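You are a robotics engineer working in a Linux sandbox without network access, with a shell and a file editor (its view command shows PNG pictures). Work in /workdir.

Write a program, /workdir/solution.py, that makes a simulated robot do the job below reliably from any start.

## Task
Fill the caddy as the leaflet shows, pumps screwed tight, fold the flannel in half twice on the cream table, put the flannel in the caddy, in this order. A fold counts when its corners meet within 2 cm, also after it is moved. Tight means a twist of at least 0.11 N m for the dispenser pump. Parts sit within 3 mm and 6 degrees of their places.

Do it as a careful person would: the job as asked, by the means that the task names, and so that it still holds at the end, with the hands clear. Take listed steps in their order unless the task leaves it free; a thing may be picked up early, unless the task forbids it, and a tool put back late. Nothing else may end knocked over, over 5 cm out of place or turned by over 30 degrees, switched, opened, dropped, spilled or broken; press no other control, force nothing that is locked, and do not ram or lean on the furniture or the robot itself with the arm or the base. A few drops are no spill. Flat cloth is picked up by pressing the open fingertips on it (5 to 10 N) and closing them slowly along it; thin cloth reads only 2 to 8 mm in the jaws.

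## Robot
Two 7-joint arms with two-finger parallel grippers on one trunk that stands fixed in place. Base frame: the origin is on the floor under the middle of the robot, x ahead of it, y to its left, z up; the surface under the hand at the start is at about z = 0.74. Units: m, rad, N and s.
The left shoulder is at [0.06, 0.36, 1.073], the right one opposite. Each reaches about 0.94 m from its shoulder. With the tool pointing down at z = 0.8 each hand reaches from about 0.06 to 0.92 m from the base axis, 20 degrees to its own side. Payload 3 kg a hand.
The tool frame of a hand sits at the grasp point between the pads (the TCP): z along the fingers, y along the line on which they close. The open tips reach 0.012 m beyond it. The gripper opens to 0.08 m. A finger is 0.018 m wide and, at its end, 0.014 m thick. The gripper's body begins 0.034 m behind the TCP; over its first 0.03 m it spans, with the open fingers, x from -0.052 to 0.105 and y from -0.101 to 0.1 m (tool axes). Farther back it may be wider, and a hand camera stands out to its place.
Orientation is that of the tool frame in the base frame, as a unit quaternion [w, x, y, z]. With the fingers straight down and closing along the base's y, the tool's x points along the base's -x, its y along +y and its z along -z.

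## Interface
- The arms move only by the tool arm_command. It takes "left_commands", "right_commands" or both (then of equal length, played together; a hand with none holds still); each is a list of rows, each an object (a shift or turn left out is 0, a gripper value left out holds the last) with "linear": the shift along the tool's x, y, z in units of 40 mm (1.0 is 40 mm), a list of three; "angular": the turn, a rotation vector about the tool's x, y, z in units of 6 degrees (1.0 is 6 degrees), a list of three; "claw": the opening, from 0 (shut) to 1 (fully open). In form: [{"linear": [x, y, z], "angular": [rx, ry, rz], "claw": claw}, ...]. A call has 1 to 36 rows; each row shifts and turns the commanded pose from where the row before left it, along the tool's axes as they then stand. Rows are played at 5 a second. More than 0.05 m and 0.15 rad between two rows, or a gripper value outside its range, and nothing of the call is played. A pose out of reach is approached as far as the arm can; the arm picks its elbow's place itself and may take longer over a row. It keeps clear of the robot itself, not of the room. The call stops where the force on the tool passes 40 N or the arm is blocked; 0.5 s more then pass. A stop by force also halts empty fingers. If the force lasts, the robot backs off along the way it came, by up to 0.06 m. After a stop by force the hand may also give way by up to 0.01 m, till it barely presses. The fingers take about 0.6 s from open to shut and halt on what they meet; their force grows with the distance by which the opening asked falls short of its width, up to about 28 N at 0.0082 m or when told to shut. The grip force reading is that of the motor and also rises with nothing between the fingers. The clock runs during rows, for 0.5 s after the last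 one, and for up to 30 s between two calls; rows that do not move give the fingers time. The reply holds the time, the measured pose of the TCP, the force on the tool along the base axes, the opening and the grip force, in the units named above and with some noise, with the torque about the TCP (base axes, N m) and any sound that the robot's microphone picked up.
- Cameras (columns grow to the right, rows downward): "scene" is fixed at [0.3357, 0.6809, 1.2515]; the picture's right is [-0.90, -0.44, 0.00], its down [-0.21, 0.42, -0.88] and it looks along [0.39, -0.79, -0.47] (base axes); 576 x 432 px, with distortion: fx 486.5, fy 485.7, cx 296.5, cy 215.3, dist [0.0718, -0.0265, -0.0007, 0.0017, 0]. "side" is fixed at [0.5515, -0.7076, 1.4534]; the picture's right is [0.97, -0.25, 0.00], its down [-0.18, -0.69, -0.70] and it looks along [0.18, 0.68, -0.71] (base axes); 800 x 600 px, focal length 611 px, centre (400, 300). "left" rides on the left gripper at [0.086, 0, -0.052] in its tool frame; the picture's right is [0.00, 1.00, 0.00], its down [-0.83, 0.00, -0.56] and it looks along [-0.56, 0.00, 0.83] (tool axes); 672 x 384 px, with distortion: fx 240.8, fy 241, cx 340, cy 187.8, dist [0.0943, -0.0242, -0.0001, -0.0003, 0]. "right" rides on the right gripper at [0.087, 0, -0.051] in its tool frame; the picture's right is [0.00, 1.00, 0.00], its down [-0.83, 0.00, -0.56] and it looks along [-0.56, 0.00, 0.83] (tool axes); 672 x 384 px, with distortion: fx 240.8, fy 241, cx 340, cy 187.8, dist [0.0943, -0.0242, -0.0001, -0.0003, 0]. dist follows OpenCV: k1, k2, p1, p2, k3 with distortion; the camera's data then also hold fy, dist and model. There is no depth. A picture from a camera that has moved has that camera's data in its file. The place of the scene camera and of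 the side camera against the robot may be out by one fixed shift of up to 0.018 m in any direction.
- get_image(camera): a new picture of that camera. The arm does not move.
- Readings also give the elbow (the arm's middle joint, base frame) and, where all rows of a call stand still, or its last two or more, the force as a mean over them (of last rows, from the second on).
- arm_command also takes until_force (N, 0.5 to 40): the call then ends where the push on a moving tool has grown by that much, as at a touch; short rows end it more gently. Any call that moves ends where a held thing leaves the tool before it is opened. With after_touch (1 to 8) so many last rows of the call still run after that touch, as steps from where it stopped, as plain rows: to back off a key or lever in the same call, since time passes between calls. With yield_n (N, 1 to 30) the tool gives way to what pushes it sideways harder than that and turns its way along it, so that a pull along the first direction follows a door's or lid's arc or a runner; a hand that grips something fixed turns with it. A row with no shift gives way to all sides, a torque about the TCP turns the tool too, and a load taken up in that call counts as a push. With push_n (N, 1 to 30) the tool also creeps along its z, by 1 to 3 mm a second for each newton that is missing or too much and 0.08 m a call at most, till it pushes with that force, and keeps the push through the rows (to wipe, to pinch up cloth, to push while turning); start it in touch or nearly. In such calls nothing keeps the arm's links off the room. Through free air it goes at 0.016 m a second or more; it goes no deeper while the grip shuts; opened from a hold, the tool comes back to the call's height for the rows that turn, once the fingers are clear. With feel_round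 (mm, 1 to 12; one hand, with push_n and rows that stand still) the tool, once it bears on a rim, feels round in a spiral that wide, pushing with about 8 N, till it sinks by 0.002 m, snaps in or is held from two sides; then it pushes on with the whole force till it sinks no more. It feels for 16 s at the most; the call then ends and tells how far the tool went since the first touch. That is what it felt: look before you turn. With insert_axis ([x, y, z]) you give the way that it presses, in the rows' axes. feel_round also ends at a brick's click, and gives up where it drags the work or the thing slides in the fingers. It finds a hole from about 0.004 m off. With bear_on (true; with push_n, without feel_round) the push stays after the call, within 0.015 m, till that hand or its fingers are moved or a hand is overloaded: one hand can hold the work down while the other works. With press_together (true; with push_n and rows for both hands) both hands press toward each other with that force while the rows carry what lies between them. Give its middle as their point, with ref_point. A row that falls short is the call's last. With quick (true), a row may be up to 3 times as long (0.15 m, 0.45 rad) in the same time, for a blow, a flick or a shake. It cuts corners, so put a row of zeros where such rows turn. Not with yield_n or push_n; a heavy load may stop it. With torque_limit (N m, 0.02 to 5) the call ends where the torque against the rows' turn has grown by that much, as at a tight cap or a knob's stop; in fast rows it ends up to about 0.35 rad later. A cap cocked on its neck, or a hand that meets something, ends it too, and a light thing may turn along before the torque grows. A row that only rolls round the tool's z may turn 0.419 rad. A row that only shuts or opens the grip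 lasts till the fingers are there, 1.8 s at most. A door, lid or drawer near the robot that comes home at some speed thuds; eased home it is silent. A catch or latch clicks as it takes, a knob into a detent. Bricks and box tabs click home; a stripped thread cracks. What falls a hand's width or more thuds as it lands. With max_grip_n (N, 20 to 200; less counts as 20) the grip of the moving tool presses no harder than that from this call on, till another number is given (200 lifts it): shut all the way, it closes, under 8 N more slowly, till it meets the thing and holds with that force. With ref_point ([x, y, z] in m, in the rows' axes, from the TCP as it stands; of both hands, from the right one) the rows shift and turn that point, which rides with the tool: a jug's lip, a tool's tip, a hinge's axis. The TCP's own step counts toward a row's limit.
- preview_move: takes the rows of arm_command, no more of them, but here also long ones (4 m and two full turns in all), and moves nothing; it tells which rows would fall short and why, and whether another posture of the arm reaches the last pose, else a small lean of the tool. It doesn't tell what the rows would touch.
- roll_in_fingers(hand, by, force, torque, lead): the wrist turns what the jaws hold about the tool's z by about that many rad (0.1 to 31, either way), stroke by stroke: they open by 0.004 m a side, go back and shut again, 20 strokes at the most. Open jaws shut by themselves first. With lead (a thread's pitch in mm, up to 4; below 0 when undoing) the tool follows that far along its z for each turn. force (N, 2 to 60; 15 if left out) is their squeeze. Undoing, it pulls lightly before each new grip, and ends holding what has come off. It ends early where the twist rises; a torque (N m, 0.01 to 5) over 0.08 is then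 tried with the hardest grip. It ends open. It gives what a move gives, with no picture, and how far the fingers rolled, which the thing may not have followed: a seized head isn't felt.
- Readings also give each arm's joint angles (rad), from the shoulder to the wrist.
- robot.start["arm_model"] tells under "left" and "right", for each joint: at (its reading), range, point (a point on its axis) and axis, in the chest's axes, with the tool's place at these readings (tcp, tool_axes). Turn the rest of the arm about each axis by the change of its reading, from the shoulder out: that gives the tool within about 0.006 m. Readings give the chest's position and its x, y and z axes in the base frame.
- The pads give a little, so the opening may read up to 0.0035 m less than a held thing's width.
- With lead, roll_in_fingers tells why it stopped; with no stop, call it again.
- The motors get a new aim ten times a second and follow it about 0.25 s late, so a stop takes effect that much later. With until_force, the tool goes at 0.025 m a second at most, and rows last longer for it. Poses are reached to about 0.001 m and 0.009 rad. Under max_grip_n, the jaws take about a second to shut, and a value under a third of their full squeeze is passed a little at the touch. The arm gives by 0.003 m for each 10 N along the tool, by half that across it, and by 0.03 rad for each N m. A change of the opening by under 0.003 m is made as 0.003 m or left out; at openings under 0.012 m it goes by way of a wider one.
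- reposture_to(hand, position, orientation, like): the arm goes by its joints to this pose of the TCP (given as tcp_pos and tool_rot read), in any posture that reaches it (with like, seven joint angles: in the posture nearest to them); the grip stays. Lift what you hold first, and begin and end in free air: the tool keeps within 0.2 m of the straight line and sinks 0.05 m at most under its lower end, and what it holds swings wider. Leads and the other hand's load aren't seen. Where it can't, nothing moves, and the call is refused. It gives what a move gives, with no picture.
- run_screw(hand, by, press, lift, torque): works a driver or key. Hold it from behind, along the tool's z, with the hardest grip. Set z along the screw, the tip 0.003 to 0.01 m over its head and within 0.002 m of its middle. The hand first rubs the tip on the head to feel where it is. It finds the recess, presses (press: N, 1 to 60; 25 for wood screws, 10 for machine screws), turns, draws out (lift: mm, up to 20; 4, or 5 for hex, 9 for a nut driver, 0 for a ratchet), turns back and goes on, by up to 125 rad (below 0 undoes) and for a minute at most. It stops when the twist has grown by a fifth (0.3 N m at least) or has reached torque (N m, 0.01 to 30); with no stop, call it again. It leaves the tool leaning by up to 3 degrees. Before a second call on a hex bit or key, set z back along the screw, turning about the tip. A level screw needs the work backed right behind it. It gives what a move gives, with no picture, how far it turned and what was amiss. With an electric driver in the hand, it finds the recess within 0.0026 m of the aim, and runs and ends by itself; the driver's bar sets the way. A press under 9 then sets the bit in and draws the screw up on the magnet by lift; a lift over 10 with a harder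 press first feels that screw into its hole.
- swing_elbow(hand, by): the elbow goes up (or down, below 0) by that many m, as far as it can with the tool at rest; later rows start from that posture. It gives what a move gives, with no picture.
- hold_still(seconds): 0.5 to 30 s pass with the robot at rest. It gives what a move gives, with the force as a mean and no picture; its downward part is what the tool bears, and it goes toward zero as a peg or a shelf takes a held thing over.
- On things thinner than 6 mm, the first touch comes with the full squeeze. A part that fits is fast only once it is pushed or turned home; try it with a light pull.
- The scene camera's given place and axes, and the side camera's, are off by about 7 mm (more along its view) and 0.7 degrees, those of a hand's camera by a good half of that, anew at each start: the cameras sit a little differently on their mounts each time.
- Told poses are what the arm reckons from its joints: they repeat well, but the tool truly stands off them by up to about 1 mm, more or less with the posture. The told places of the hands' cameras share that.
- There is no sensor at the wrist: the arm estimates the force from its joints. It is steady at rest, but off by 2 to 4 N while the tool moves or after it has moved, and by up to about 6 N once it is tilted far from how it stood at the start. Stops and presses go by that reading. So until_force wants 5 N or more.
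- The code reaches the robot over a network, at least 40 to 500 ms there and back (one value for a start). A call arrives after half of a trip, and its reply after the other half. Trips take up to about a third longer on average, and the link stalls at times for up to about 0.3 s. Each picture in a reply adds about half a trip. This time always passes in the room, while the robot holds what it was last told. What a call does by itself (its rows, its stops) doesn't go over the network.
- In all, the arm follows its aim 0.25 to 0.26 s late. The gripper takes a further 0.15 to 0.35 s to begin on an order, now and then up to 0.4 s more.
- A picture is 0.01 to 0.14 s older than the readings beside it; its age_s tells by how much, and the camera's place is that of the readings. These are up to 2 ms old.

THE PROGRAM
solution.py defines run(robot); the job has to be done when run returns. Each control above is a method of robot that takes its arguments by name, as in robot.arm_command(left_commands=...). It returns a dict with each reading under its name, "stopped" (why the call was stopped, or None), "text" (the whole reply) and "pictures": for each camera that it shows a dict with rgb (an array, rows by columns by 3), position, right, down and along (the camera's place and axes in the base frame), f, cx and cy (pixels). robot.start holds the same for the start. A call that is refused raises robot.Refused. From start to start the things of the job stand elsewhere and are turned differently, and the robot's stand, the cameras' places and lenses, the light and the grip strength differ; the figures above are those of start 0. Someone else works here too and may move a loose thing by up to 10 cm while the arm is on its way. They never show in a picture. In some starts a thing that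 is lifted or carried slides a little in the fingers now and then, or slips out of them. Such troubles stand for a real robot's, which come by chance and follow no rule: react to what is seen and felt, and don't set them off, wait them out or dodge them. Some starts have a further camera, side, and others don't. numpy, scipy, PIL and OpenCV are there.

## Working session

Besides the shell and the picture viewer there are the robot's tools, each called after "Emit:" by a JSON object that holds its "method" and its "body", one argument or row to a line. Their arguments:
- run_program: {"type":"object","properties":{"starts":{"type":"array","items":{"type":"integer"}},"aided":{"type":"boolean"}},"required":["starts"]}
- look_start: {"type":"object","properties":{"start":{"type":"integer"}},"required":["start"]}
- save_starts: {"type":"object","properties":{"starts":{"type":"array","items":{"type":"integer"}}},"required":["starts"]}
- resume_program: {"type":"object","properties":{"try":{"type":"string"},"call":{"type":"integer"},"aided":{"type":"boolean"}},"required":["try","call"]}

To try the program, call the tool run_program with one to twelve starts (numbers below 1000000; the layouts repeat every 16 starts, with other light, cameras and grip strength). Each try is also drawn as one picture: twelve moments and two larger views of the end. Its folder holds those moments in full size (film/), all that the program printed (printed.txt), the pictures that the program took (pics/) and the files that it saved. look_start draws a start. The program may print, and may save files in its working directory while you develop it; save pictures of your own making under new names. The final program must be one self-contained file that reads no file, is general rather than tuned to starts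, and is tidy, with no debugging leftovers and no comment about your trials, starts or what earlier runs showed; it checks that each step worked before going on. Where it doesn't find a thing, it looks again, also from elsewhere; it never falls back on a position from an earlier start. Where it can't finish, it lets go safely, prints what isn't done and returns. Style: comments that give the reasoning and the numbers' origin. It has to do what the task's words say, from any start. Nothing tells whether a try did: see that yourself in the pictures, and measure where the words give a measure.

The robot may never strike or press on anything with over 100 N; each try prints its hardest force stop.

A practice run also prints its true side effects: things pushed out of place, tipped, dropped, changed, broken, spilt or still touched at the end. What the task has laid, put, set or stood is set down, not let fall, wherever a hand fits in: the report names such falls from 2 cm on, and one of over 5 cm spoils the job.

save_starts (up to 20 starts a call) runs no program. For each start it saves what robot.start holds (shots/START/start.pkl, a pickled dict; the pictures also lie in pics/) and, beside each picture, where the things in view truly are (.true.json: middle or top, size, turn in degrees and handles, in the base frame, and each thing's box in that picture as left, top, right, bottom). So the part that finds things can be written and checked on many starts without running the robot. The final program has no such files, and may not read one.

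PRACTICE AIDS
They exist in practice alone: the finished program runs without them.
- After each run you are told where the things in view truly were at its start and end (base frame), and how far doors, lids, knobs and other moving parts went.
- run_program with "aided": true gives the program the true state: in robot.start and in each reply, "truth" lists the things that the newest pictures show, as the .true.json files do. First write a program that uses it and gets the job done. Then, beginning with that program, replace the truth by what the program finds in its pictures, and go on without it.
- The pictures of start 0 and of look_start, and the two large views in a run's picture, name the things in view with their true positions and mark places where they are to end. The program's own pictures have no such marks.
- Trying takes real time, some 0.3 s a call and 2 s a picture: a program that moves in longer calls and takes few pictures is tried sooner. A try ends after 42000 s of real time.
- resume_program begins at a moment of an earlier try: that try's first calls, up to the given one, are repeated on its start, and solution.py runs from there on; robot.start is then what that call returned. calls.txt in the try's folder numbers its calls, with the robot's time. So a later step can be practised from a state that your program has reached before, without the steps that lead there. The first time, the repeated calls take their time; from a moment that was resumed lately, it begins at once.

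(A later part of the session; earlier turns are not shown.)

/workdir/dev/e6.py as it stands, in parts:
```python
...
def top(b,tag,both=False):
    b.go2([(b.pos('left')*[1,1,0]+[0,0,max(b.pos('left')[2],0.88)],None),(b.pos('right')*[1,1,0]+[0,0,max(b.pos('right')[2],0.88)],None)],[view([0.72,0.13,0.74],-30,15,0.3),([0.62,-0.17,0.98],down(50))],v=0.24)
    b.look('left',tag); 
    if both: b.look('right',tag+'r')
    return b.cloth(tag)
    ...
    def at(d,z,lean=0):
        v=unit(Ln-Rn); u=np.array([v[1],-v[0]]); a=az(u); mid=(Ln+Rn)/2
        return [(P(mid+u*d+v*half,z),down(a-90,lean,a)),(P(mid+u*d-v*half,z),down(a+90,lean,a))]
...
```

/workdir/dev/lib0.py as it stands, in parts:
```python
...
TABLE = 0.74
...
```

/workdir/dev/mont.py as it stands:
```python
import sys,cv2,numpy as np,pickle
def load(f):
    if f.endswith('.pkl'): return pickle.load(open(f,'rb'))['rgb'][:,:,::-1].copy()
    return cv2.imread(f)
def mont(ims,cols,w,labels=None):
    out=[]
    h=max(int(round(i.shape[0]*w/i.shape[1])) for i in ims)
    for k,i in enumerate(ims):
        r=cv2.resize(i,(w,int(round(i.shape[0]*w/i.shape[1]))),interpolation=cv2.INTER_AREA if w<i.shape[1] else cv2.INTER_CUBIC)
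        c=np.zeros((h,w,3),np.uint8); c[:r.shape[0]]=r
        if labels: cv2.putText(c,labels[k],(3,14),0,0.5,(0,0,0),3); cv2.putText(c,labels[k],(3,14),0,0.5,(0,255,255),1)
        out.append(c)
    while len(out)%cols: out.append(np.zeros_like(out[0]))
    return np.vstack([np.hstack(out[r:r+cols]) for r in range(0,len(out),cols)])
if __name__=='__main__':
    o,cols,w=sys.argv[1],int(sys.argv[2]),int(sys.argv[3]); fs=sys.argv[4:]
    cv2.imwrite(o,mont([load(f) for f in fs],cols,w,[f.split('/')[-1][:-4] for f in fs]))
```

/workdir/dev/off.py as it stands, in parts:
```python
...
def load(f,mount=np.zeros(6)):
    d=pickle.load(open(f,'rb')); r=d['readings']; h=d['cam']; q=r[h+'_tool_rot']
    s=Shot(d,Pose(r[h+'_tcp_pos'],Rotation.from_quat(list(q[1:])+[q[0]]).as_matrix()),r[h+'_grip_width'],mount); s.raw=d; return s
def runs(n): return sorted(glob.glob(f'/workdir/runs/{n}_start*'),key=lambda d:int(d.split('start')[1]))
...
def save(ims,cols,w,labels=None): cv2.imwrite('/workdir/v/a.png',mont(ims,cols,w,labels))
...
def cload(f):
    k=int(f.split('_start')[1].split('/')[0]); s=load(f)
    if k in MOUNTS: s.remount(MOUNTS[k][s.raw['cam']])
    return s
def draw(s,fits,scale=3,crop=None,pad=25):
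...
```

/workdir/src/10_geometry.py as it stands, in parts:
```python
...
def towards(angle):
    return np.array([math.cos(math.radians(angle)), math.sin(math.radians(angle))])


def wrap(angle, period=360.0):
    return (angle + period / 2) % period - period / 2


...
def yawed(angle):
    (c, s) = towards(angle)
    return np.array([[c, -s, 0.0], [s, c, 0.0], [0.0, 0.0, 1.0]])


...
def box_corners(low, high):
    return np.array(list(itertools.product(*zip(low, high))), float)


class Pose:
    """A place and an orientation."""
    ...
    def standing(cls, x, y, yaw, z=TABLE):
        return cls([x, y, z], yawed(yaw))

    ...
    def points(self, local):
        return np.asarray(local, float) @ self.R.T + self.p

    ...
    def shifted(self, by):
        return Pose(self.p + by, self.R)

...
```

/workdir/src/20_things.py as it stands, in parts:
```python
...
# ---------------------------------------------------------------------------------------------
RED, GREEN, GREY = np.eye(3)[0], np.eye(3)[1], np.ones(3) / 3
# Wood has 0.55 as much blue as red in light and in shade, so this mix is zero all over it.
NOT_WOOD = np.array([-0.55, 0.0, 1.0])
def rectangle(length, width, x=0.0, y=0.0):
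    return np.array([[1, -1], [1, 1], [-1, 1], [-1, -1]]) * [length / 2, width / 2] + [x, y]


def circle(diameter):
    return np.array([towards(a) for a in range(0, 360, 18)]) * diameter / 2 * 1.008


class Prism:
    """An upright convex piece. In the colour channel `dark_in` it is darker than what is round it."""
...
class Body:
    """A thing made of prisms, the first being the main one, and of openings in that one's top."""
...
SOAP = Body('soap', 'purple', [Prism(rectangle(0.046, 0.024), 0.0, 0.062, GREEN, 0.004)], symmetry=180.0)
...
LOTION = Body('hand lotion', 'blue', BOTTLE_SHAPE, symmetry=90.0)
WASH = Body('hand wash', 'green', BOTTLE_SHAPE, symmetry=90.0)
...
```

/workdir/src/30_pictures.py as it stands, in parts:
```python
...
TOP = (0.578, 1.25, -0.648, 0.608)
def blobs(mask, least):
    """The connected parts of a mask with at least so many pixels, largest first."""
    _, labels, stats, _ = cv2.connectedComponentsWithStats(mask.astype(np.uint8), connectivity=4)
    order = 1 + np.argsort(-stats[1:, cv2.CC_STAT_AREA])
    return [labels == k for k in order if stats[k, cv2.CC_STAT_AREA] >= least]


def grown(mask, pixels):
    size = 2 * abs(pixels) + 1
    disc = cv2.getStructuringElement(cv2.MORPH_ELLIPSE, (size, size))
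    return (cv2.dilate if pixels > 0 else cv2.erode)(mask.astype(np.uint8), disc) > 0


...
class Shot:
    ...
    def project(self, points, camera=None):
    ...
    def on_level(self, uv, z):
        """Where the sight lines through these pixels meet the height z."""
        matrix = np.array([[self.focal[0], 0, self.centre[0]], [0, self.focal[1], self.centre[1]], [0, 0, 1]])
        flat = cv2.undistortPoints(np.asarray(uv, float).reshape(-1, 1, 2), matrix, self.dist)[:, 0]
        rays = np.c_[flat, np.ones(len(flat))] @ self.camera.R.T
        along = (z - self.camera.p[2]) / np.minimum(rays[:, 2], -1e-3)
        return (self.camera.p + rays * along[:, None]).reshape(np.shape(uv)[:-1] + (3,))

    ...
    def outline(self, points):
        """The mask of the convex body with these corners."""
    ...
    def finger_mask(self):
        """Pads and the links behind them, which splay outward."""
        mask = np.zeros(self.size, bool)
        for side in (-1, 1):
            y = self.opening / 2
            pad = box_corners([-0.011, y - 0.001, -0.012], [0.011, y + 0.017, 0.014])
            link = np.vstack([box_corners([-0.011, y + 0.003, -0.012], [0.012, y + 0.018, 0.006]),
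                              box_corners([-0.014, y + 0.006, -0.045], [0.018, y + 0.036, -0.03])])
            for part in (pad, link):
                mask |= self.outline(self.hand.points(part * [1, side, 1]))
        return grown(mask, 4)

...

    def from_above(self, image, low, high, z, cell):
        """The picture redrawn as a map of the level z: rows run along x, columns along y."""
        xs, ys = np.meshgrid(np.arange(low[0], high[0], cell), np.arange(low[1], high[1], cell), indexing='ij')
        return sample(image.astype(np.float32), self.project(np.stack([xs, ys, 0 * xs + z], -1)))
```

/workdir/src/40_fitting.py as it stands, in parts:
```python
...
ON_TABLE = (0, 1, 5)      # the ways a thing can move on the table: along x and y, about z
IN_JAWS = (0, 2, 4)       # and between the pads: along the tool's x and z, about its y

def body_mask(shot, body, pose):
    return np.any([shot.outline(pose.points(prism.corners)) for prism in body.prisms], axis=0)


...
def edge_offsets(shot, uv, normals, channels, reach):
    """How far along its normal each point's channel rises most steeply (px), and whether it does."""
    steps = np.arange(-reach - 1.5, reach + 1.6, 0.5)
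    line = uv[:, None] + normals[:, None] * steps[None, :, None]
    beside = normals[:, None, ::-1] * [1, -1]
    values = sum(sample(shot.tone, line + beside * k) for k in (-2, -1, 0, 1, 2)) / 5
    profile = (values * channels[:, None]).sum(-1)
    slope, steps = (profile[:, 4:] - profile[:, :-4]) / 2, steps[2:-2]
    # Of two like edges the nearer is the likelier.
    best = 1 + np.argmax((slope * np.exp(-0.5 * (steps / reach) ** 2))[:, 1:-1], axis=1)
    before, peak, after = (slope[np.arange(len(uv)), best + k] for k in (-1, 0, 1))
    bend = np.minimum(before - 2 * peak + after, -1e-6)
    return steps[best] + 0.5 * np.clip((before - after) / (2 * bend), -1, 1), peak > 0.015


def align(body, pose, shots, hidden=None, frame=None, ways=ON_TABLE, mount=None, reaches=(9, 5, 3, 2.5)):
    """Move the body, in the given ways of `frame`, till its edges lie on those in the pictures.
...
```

View /workdir/v/a.png

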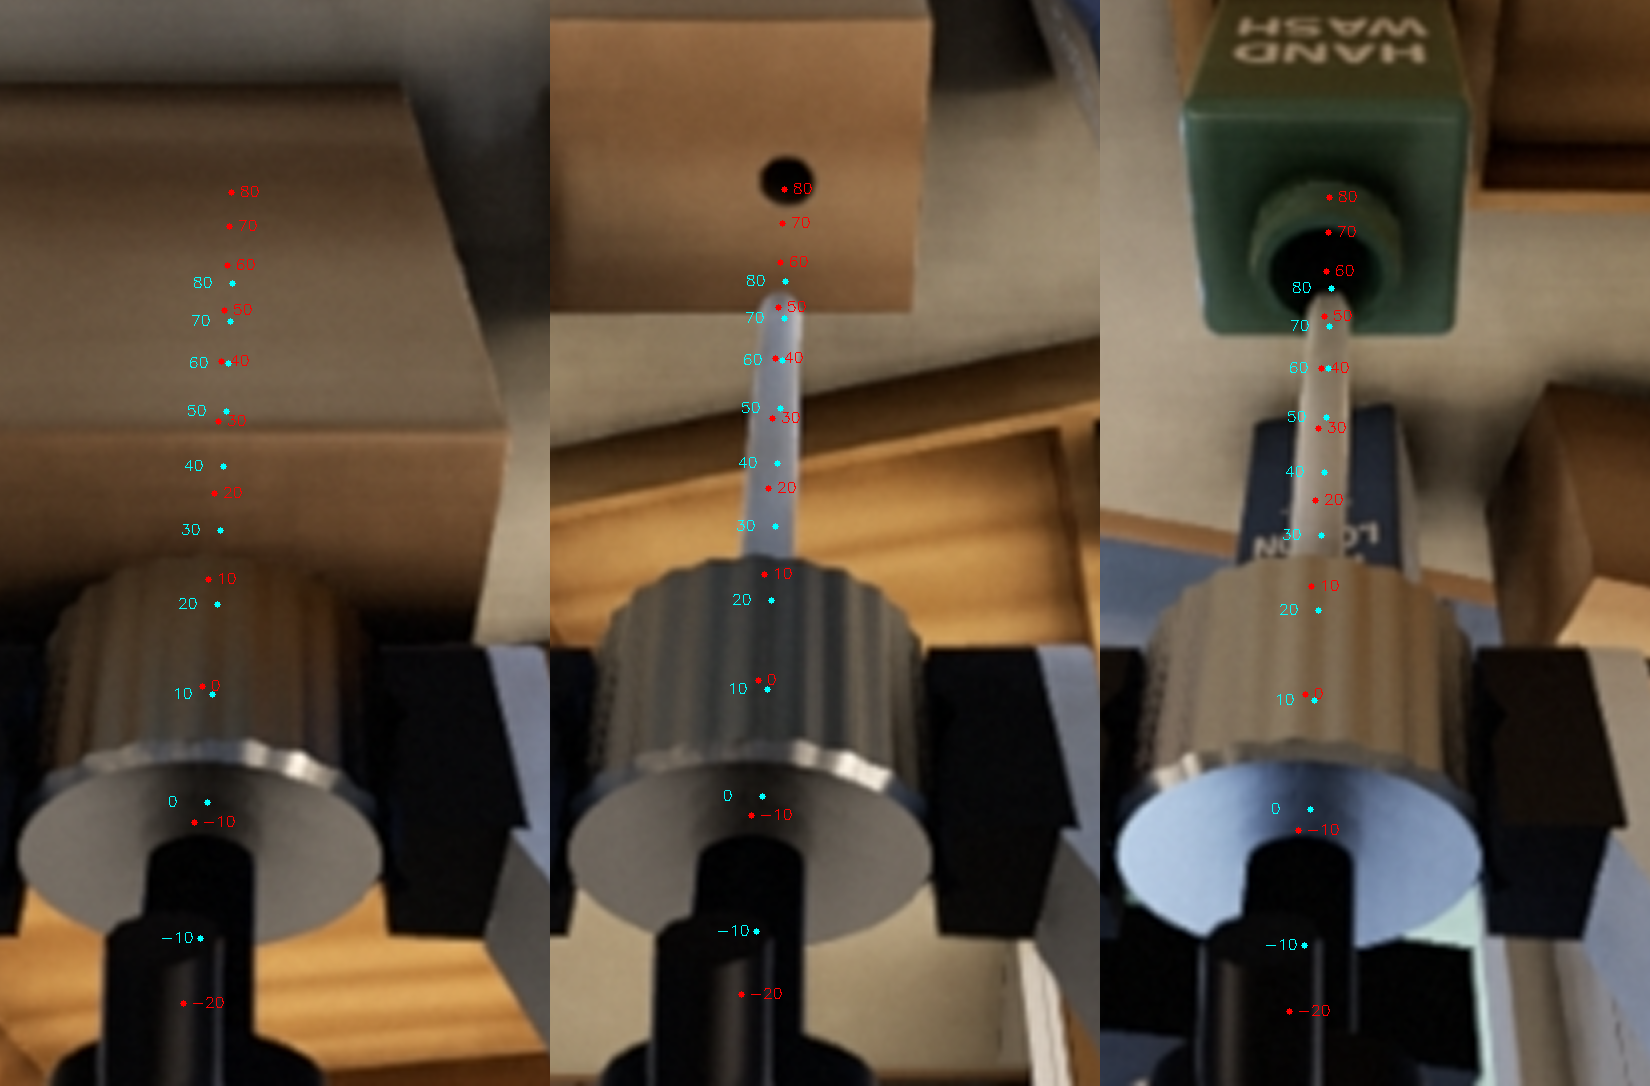

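View /workdir/v/b.png

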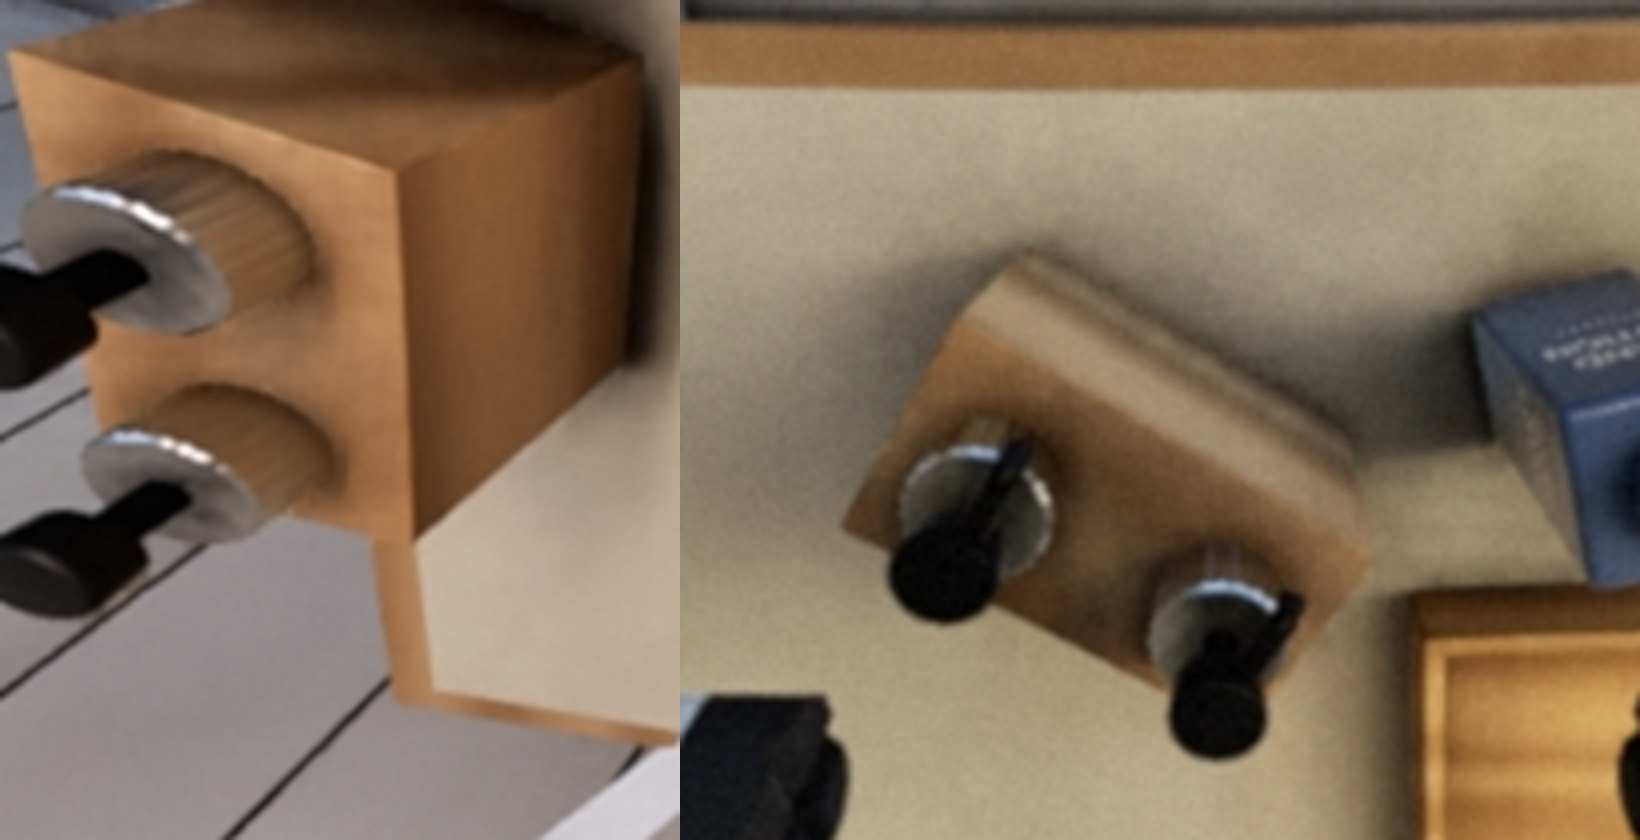

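```bash
cd /workdir; python3 - <<'E'
s=open('src/20_things.py').read()
s=s.replace("RED, GREEN, GREY = np.eye(3)[0], np.eye(3)[1], np.ones(3) / 3\n","RED, GREEN, GREY, ANY_CHANGE = np.eye(3)[0], np.eye(3)[1], np.ones(3) / 3, np.zeros(3)\n")
s=s.rstrip('\n')+'''
HOLDER_HOLES = (-0.03, 0.03)
# A pump's origin is the underside of its collar; the spout points along -y. Its prisms are the
# chrome collar, the head, the spout, the stem and the dip tube.
PUMP = Body('pump', 'black', [
    Prism(circle(0.032), 0.0, 0.019, ANY_CHANGE), Prism(circle(0.020), 0.031, 0.043, GREY, 0.0005),
    Prism(rectangle(0.0065, 0.03, 0.0, -0.015), 0.033, 0.0405, GREY, 0.002),
    Prism(circle(0.008), 0.019, 0.031, GREY), Prism(circle(0.006), -0.062, 0.0, ANY_CHANGE)])


'''
open('src/20_things.py','w').write(s)
s=open('src/40_fitting.py').read()
s=s.replace('''    profile = (values * channels[:, None]).sum(-1)
    slope, steps = (profile[:, 4:] - profile[:, :-4]) / 2, steps[2:-2]
''','''    slopes, steps = (values[:, 4:] - values[:, :-4]) / 2, steps[2:-2]
    slope = np.where(channels.any(1)[:, None], (slopes * channels[:, None]).sum(-1), np.abs(slopes).mean(-1))
''')
s=s.replace("IN_JAWS = (0, 2, 4)       # and between the pads: along the tool's x and z, about its y","IN_JAWS = (0, 1, 2, 4)    # between the pads: a shift, and a turn about the line of closing\nANY_WAY = tuple(range(6))")
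s+='''def resting(body, attitude, xy, level):
    """The body in that attitude, its middle over xy and its lowest corner on the level."""
    lowest = (body.corners @ attitude.T)[:, 2].min()
    return Pose(at(xy - (attitude @ body.middle)[:2], level - lowest), attitude)


def hull_of(points):
    return cv2.convexHull(np.asarray(points, np.float32))


def overlap(one, other):
    """The area that two convex outlines share, as a share of what they cover together."""
    common = cv2.intersectConvexConvex(one, other)[0]
    return common / max(cv2.contourArea(one) + cv2.contourArea(other) - common, 1.0)


def centre_of(outline):
    moments = cv2.moments(outline)
    return np.array([moments['m10'], moments['m01']]) / max(moments['m00'], 1e-6)


def guesses(shot, body, blob, attitudes, level):
    """For each attitude, the pose whose outline covers a blob of the body's colour best."""
    seen = hull_of(np.argwhere(blob)[:, ::-1])
    found = []
    for attitude in attitudes:
        height = resting(body, attitude, np.zeros(2), level).points(body.middle)[2]
        aim = shot.on_level(centre_of(seen), height)[:2]
        options = []
        for yaw in np.arange(0.0, body.symmetry if attitude[2, 2] > 0.9 else 360.0, 10.0):
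            pose = resting(body, yawed(yaw) @ attitude, aim, level)
            drawn = centre_of(hull_of(shot.project(pose.points(body.corners))))
            pose = pose.shifted(at(aim - shot.on_level(drawn, height)[:2], 0.0))
            options.append((overlap(seen, hull_of(shot.project(pose.points(body.corners)))), pose))
        found.append(max(options, key=lambda option: option[0]))
    return [pose for cover, pose in found if cover > 0.35]


def agreement(body, pose, shots, hidden):
    """How much of the body's outline shows its colour, less what shows bare table: -1 to 1."""
    right = total = 0
    for shot, mask in zip(shots, hidden):
        within = grown(shot.outline(pose.points(body.prisms[0].corners)), -1) & ~mask & ~shot.fingers
        right += int((within & shot.mask(body.colour)).sum()) - int((within & shot.mask('cream')).sum())
        total += int(within.sum())
    return right / max(total, 50)


'''
open('src/40_fitting.py','w').write(s)
s=open('src/30_pictures.py').read()
s=s.replace('''    def from_above(''','''    def table_mask(self):
        """The pixels that look at the table top."""
        rows, columns = np.mgrid[0:self.size[0]:4, 0:self.size[1]:4]
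        ground = self.on_level(np.stack([columns + 1.5, rows + 1.5], -1), TABLE)
        within = ((ground[..., :2] > TOP[::2]) & (ground[..., :2] < TOP[1::2])).all(-1)
        return cv2.resize(within.astype(np.uint8), self.size[::-1], interpolation=cv2.INTER_NEAREST) > 0

    def from_above(''')
s=s.replace("pad = box_corners([-0.011, y - 0.001, -0.012], [0.011, y + 0.017, 0.014])","pad = box_corners([-0.009, y + 0.001, -0.012], [0.009, y + 0.015, 0.012])").replace("box_corners([-0.011, y + 0.003, -0.012], [0.012, y + 0.018, 0.006])","box_corners([-0.009, y + 0.005, -0.012], [0.009, y + 0.016, 0.008])").replace("box_corners([-0.014, y + 0.006, -0.045], [0.018, y + 0.036, -0.03])","box_corners([-0.012, y + 0.006, -0.045], [0.014, y + 0.03, -0.03])").replace("return grown(mask, 4)","return grown(mask, 3)")
open('src/30_pictures.py','w').write(s)
E
cat > /tmp/a.py <<'E'
exec(open('/workdir/dev/off.py').read())
import collections
ims=[];lab=[]; ER=collections.defaultdict(list)
NAMES={SOAP:'soap bar',WASH:'hand wash bottle',LOTION:'hand lotion bottle',HOLDER:'pump holder'}
for d in runs('007'):
    TT=pickle.load(open(d+'/truth.pkl','rb')); T={t['name']:t for t in TT if 'centre' in t}
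    S=[cload(f'{d}/shot_s{k}.pkl') for k in (4,5,0)]; c=T['caddy']; cad=Pose.standing(*c['centre'][:2],c['yaw']); out=d[-2:]
    for body,n in NAMES.items():
        t=T[n]; best=None; H=[np.zeros(s.size,bool) for s in S]
        for s in S[:2]:
            m=s.mask(body.colour)&s.table_mask()
            if body is HOLDER: m&=~grown(body_mask(s,CADDY,cad),4)
            for b in blobs(grown(grown(m,2),-2),150)[:2]:
                for g in guesses(s,body,b,[np.eye(3)],TABLE):
                    p,q=align(body,g,S[:2],H[:2],reaches=(12,7,4,2.5)); a=agreement(body,p,S[:2],H)
                    if best is None or q+a>best[1]+best[2]: best=(p,q,a)
        if best is None: out+=' none'; continue
        p,q,a=best; e=np.r_[(p.xy-t['centre'][:2])*1000,wrap(p.yaw-t['yaw'],body.symmetry)]; ER[n].append(np.r_[e,q,a])
        out+=f' |{e[0]:5.1f}{e[1]:5.1f}{e[2]:5.1f} {q:.2f} {a:.2f}'
        if d[-2:] in('t9','14','t6'): ims.append(draw(S[0 if body in(SOAP,WASH) else 1],[(body,p)],4,True)); lab.append(d[-2:])
    for t in [t for t in TT if t['name']=='dispenser pump']:
        ax=np.array(t['centre'][:2])+0.007*towards(t['yaw']+90); p,q=align(PUMP,Pose.standing(ax[0]+.002,ax[1]-0.002,t['yaw']+5,0.815),[S[1]])
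        e=np.r_[(p.xy-ax)*1000,wrap(p.yaw-t['yaw'])]; ER['pump'].append(np.r_[e,q,0])
    if d[-2:] in('t9','14','t6'): ims.append(draw(S[1],[(PUMP,p)],4,True)); lab.append(d[-2:])
    print(out)
for k,v in ER.items(): print(k,np.median(v,0),np.std(v,0))
save(ims,5,340,lab)
E
time python3 /tmp/a.py
```

```text
t0 | -1.1 -0.7 -1.0 0.64 0.79 | -0.7  0.8 -0.8 0.61 0.83 | -0.3 -0.7 -1.3 0.74 0.81 |  0.7 -0.6  0.8 0.76 0.71
t1 | -0.7 -1.0  5.0 0.67 0.69 | -0.4  0.5 -3.6 0.66 0.68 |  0.2  0.8 -0.1 0.69 0.93 | -0.6  1.0  0.1 0.77 0.71
t3 | -0.7  0.4  3.9 0.84 0.86 | -0.9  0.5  0.5 0.81 0.88 | -0.5  0.1 -1.6 0.63 0.85 | -0.7  0.1  0.6 0.90 0.88
t4 | -0.2 -0.6 -0.3 0.75 0.80 | -1.1 -0.8 -6.6 0.63 0.83 |  0.3 -0.8  0.0 0.61 0.89 | -0.1 -1.2 -0.2 0.85 0.77
t5 | -0.7  1.2  0.3 0.58 0.64 | -0.1  2.0 -5.7 0.49 0.82 | -0.9  0.5  0.3 0.68 0.91 | -0.9  0.7  0.0 0.65 0.50
t6 | -1.6 -4.7  7.9 0.56 0.74 | -0.6 -0.6  0.1 0.65 0.67 |  0.2 -1.5  1.5 0.65 0.80 |  1.1 -1.4  0.4 0.89 0.96
t8 |  0.0  1.1  2.3 0.79 0.76 | -0.2  1.3 -3.2 0.80 0.85 |  0.5  1.0 -0.7 0.75 0.85 |  0.6  0.3  0.2 0.81 0.89
t9 |-12.1 -8.7-89.8 0.67 0.53 |  0.1  0.0 -3.9 0.58 0.61 |  0.6 -0.6 -0.7 0.59 0.90 |  0.9  0.1  0.7 0.77 0.57
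11 |  0.1 -0.6  2.8 0.62 0.90 |  0.4 -0.1 -0.4 0.74 0.78 |  1.4 -1.0 -0.2 0.70 0.95 |  0.2 -1.6 -0.1 0.83 0.83
13 | -1.7  1.8 51.1 0.50 0.56 | -0.1  0.2 -2.4 0.74 0.70 |  0.5 -1.0 -0.4 0.72 0.92 |  0.5 -1.2 -0.2 0.70 0.64
14 |  0.1 -0.4  3.2 0.64 0.82 |  0.4 -0.2 -1.1 0.90 0.70 |  0.3  0.1  0.6 0.57 0.85 |  0.1 -1.0 -0.2 0.81 0.66
15 | -3.0  5.5 74.4 0.58 0.75 |  1.9 -2.0  2.1 0.68 0.71 |  0.5 -1.4 -2.2 0.71 0.85 |  0.9 -2.3  0.6 0.59 0.72
soap bar [-0.71 -0.48  2.99  0.64  0.75] [ 3.22  3.35 36.57  0.09  0.11]
hand wash bottle [-0.14  0.1  -1.76  0.67  0.75] [0.77 0.97 2.51 0.11 0.08]
hand lotion bottle [ 0.26 -0.61 -0.34  0.68  0.87] [0.55 0.82 0.95 0.06 0.05]
pump holder [ 0.33 -0.81  0.14  0.79  0.71] [0.64 0.96 0.36 0.09 0.13]
pump [ 0.53 -0.45 -1.05  0.58  0.  ] [ 2.19  2.38 17.07  0.1   0.  ]
real	0m13.195s
user	0m12.685s
sys	0m0.542s
```

View /workdir/v/a.png

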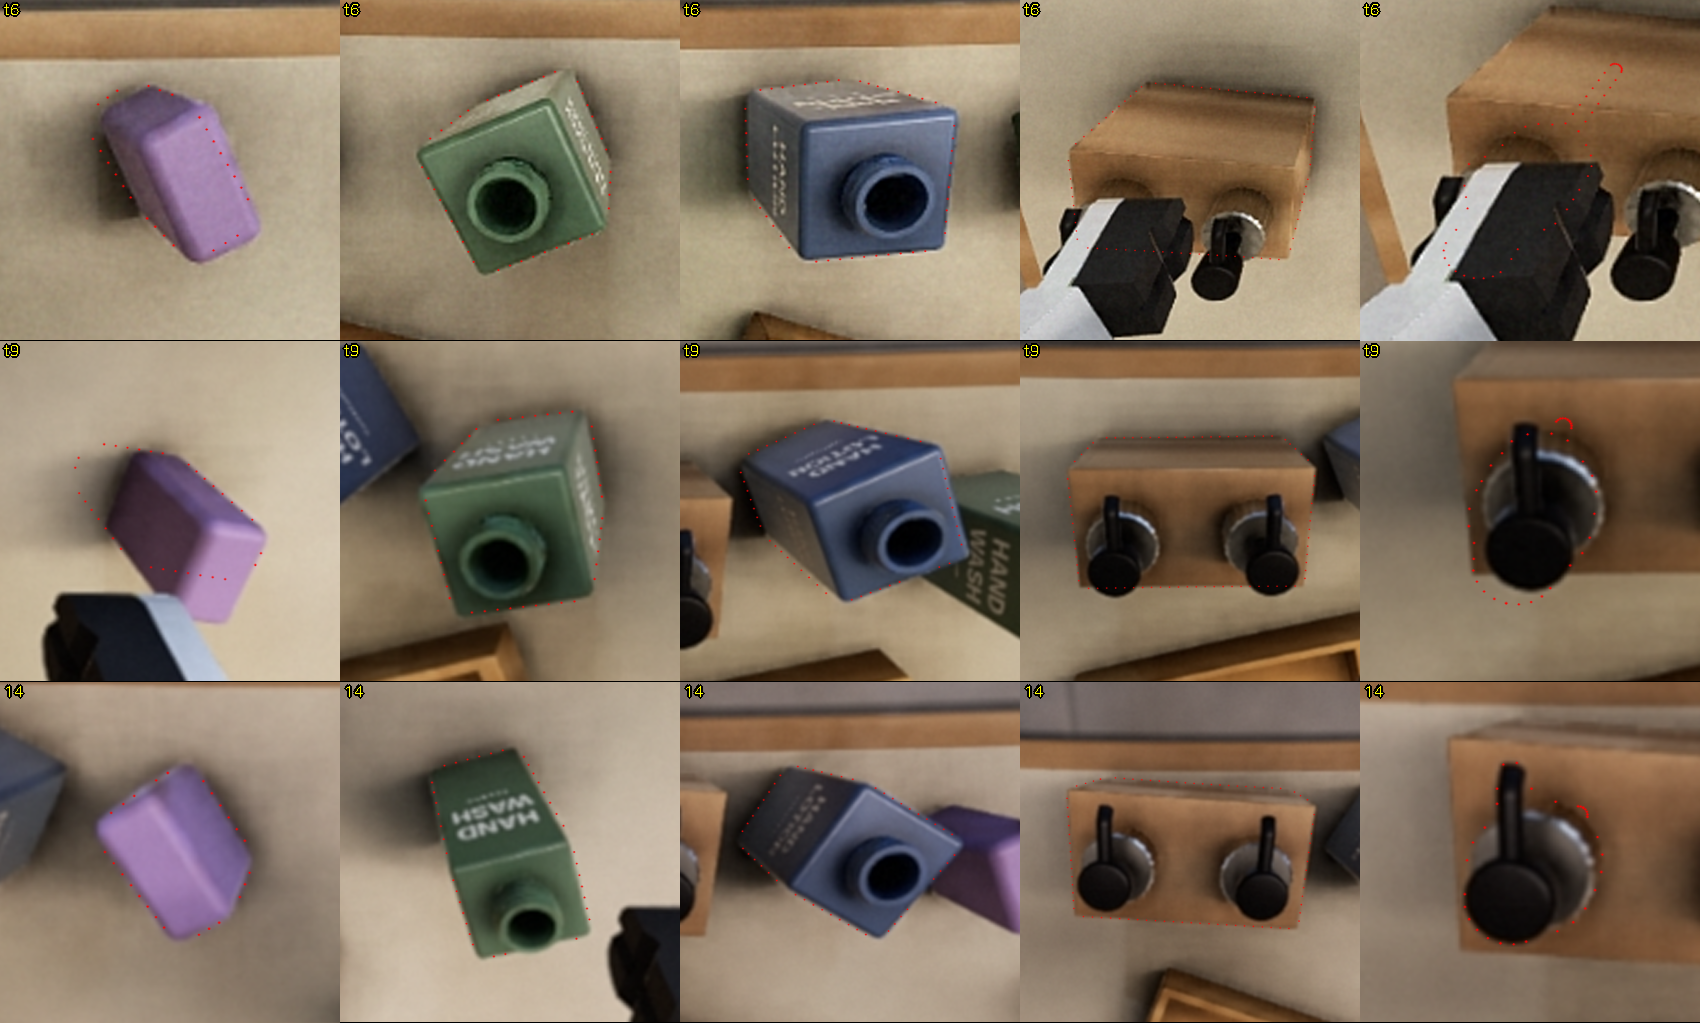

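```bash
cd /workdir; ls; ls src dev runs | head -100; wc -l src/*.py dev/*.py
```

```text
dev
pics
runs
shots
solution.py
src
start0
v
dev:
cal.py
cam.py
e1.py
e2.py
e3.py
e4.py
e5.py
e6.py
lib0.py
mont.py
mounts.pkl
off.py
tops.py

runs:
002_start0
003_start1
004_start0
004_start1
004_start2
004_start3
005_start0
005_start1
005_start10
005_start4
005_start5
005_start6
005_start7
005_start8
006_start0
006_start1
006_start10
006_start11
006_start13
006_start14
006_start4
006_start9
007_start0
007_start1
007_start11
007_start13
007_start14
007_start15
007_start3
007_start4
007_start5
007_start6
007_start8
007_start9

src:
00_head.py
10_geometry.py
20_things.py
30_pictures.py
40_fitting.py
    9 src/00_head.py
  106 src/10_geometry.py
   83 src/20_things.py
  133 src/30_pictures.py
  164 src/40_fitting.py
   25 dev/cal.py
   19 dev/cam.py
   13 dev/e1.py
   16 dev/e2.py
   22 dev/e3.py
   39 dev/e4.py
   99 dev/e5.py
  132 dev/e6.py
  123 dev/lib0.py
   17 dev/mont.py
   29 dev/off.py
   22 dev/tops.py
 1051 total
```

```bash
cd /workdir; cat src/00_head.py src/10_geometry.py src/20_things.py
```

```text
"""Fill the basin caddy as its leaflet shows, fold the flannel twice and lay it in the tray."""
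import itertools
import math

import cv2
import numpy as np
from scipy.optimize import least_squares
from scipy.spatial.transform import Rotation

# ---------------------------------------------------------------------------------------------
# Geometry. Lengths are in m; headings, yaws and leans are in degrees.
# ---------------------------------------------------------------------------------------------
TABLE = 0.74
UP = np.array([0.0, 0.0, 1.0])


def unit(v):
    return np.asarray(v, float) / np.linalg.norm(v)


def heading(v):
    return math.degrees(math.atan2(v[1], v[0]))


def towards(angle):
    return np.array([math.cos(math.radians(angle)), math.sin(math.radians(angle))])


def wrap(angle, period=360.0):
    return (angle + period / 2) % period - period / 2


def at(xy, z):
    return np.array([xy[0], xy[1], z])


def dist(a, b):
    return float(np.linalg.norm(np.subtract(a, b)))


def rotation(vector):
    return Rotation.from_rotvec(vector).as_matrix()


def rotvec(matrix):
    return Rotation.from_matrix(matrix).as_rotvec()


def yawed(angle):
    (c, s) = towards(angle)
    return np.array([[c, -s, 0.0], [s, c, 0.0], [0.0, 0.0, 1.0]])


def tipped(lean, toward):
    """The turn that swings a thing's lower end by `lean` toward the heading `toward`."""
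    return rotation(at(towards(toward - 90), 0.0) * math.radians(lean))


def tool(yaw=0.0, lean=0.0, toward=None):
    """Fingers down, the hand's camera looking along `yaw`; then the fingers lean `toward`."""
    return tipped(lean, yaw if toward is None else toward) @ yawed(yaw) @ np.diag([-1.0, 1.0, -1.0])


def box_corners(low, high):
    return np.array(list(itertools.product(*zip(low, high))), float)


class Pose:
    """A place and an orientation."""

    def __init__(self, p, R):
        self.p, self.R = np.array(p, float), np.array(R, float)

    @classmethod
    def standing(cls, x, y, yaw, z=TABLE):
        return cls([x, y, z], yawed(yaw))

    def __matmul__(self, other):
        return Pose(self.points(other.p), self.R @ other.R)

    def points(self, local):
        return np.asarray(local, float) @ self.R.T + self.p

    def local(self, points):
        return (np.asarray(points, float) - self.p) @ self.R

    def inverse(self):
        return Pose(-self.p @ self.R, self.R.T)

    def shifted(self, by):
        return Pose(self.p + by, self.R)

    def raised_to(self, z):
        return Pose(at(self.p, z), self.R)

    def nudged(self, step):
        """Shifted by step[:3] and turned by step[3:] (rad), both along its own axes."""
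        return self @ Pose(step[:3], rotation(step[3:]))

    def between(self, other, share):
        return Pose(self.p + (other.p - self.p) * share,
                    self.R @ rotation(rotvec(self.R.T @ other.R) * share))

    def angle_to(self, other):
        return math.degrees(np.linalg.norm(rotvec(self.R.T @ other.R)))

    @property
    def xy(self):
        return self.p[:2]

    @property
    def yaw(self):
        return heading(self.R[:, 0])


# ---------------------------------------------------------------------------------------------
# The things, as measured. Each has its origin in the middle of its underside, z up.
# ---------------------------------------------------------------------------------------------
RED, GREEN, GREY, ANY_CHANGE = np.eye(3)[0], np.eye(3)[1], np.ones(3) / 3, np.zeros(3)
# Wood has 0.55 as much blue as red in light and in shade, so this mix is zero all over it.
NOT_WOOD = np.array([-0.55, 0.0, 1.0])


def rectangle(length, width, x=0.0, y=0.0):
    return np.array([[1, -1], [1, 1], [-1, 1], [-1, -1]]) * [length / 2, width / 2] + [x, y]


def circle(diameter):
    return np.array([towards(a) for a in range(0, 360, 18)]) * diameter / 2 * 1.008


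class Prism:
    """An upright convex piece. In the colour channel `dark_in` it is darker than what is round it."""

    def __init__(self, polygon, bottom, top, dark_in=None, rounding=0.0):
        self.dark_in, self.rounding = dark_in, rounding
        self.corners = np.array([at(p, z) for z in (bottom, top) for p in polygon])
        count = len(polygon)
        sides = [at(unit([d[1], -d[0]]), 0.0) for d in np.roll(polygon, -1, axis=0) - polygon]
        self.edges = []
        for k, side in enumerate(sides):
            after = (k + 1) % count
            inward = -rounding * (side + sides[k - 1]), -rounding * (side + sides[after])
            low = [at(polygon[i], bottom + rounding) + d for i, d in zip((k, after), inward)]
            high = [at(polygon[i], top - rounding) + d for i, d in zip((k, after), inward)]
            self.edges += [(*low, side, -UP), (*high, side, UP), (low[0], high[0], side, sides[k - 1])]

    def contour(self, eye):
        """Its edges that stand against the background as seen from `eye`: (from, to, outward, channel)."""
        found = []
        for a, b, one, other in self.edges if self.dark_in is not None else ():
            sight = eye - (a + b) / 2
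            if (one @ sight > 0) != (other @ sight > 0):
                out = unit(np.cross(b - a, sight))
                out *= np.sign(out @ (one + other))
                found.append((a + out * self.rounding, b + out * self.rounding, out, self.dark_in))
        return found


class Body:
    """A thing made of prisms, the first being the main one, and of openings in that one's top."""

    def __init__(self, name, colour, prisms, openings=(), symmetry=360.0):
        self.name, self.colour, self.prisms = name, colour, prisms
        self.openings, self.symmetry = openings, symmetry
        self.corners = np.vstack([prism.corners for prism in prisms])
        self.size = np.ptp(prisms[0].corners, axis=0)
        self.middle = prisms[0].corners.mean(0)

    def rims(self):
        """The edges of the openings: going outward from the top face, it gets darker."""
        for polygon in self.openings:
            for a, b in zip(polygon, np.roll(polygon, -1, axis=0)):
                yield (at(a, self.size[2]), at(b, self.size[2]),
                       at(unit([a[1] - b[1], b[0] - a[0]]), 0.0), -GREY)


POCKET_X, POCKET_Y = -0.0966, 0.0677
TRAY_X, TRAY_SIZE = 0.031, (0.186, 0.184)
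FLOOR, RIM = 0.006, 0.030
CADDY = Body('caddy', 'wood', [Prism(rectangle(0.26, 0.196), 0.0, RIM, NOT_WOOD)], symmetry=360.0, openings=[
    rectangle(*TRAY_SIZE, TRAY_X), rectangle(0.0485, 0.0262, POCKET_X),
    rectangle(0.0485, 0.0485, POCKET_X, POCKET_Y), rectangle(0.0485, 0.0485, POCKET_X, -POCKET_Y)])
SOAP = Body('soap', 'purple', [Prism(rectangle(0.046, 0.024), 0.0, 0.062, GREEN, 0.004)], symmetry=180.0)
NECK_TOP = 0.098
BOTTLE_SHAPE = [Prism(rectangle(0.046, 0.046), 0.0, 0.084, RED, 0.002), Prism(circle(0.024), 0.084, NECK_TOP)]
LOTION = Body('hand lotion', 'blue', BOTTLE_SHAPE, symmetry=90.0)
WASH = Body('hand wash', 'green', BOTTLE_SHAPE, symmetry=90.0)
HOLDER = Body('pump holder', 'wood', [Prism(rectangle(0.11, 0.06), 0.0, 0.075, NOT_WOOD)], symmetry=180.0)
HOLDER_HOLES = (-0.03, 0.03)
# A pump's origin is the underside of its collar; the spout points along -y. Its prisms are the
# chrome collar, the head, the spout, the stem and the dip tube.
PUMP = Body('pump', 'black', [
    Prism(circle(0.032), 0.0, 0.019, ANY_CHANGE), Prism(circle(0.020), 0.031, 0.043, GREY, 0.0005),
    Prism(rectangle(0.0065, 0.03, 0.0, -0.015), 0.033, 0.0405, GREY, 0.002),
    Prism(circle(0.008), 0.019, 0.031, GREY), Prism(circle(0.006), -0.062, 0.0, ANY_CHANGE)])
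```

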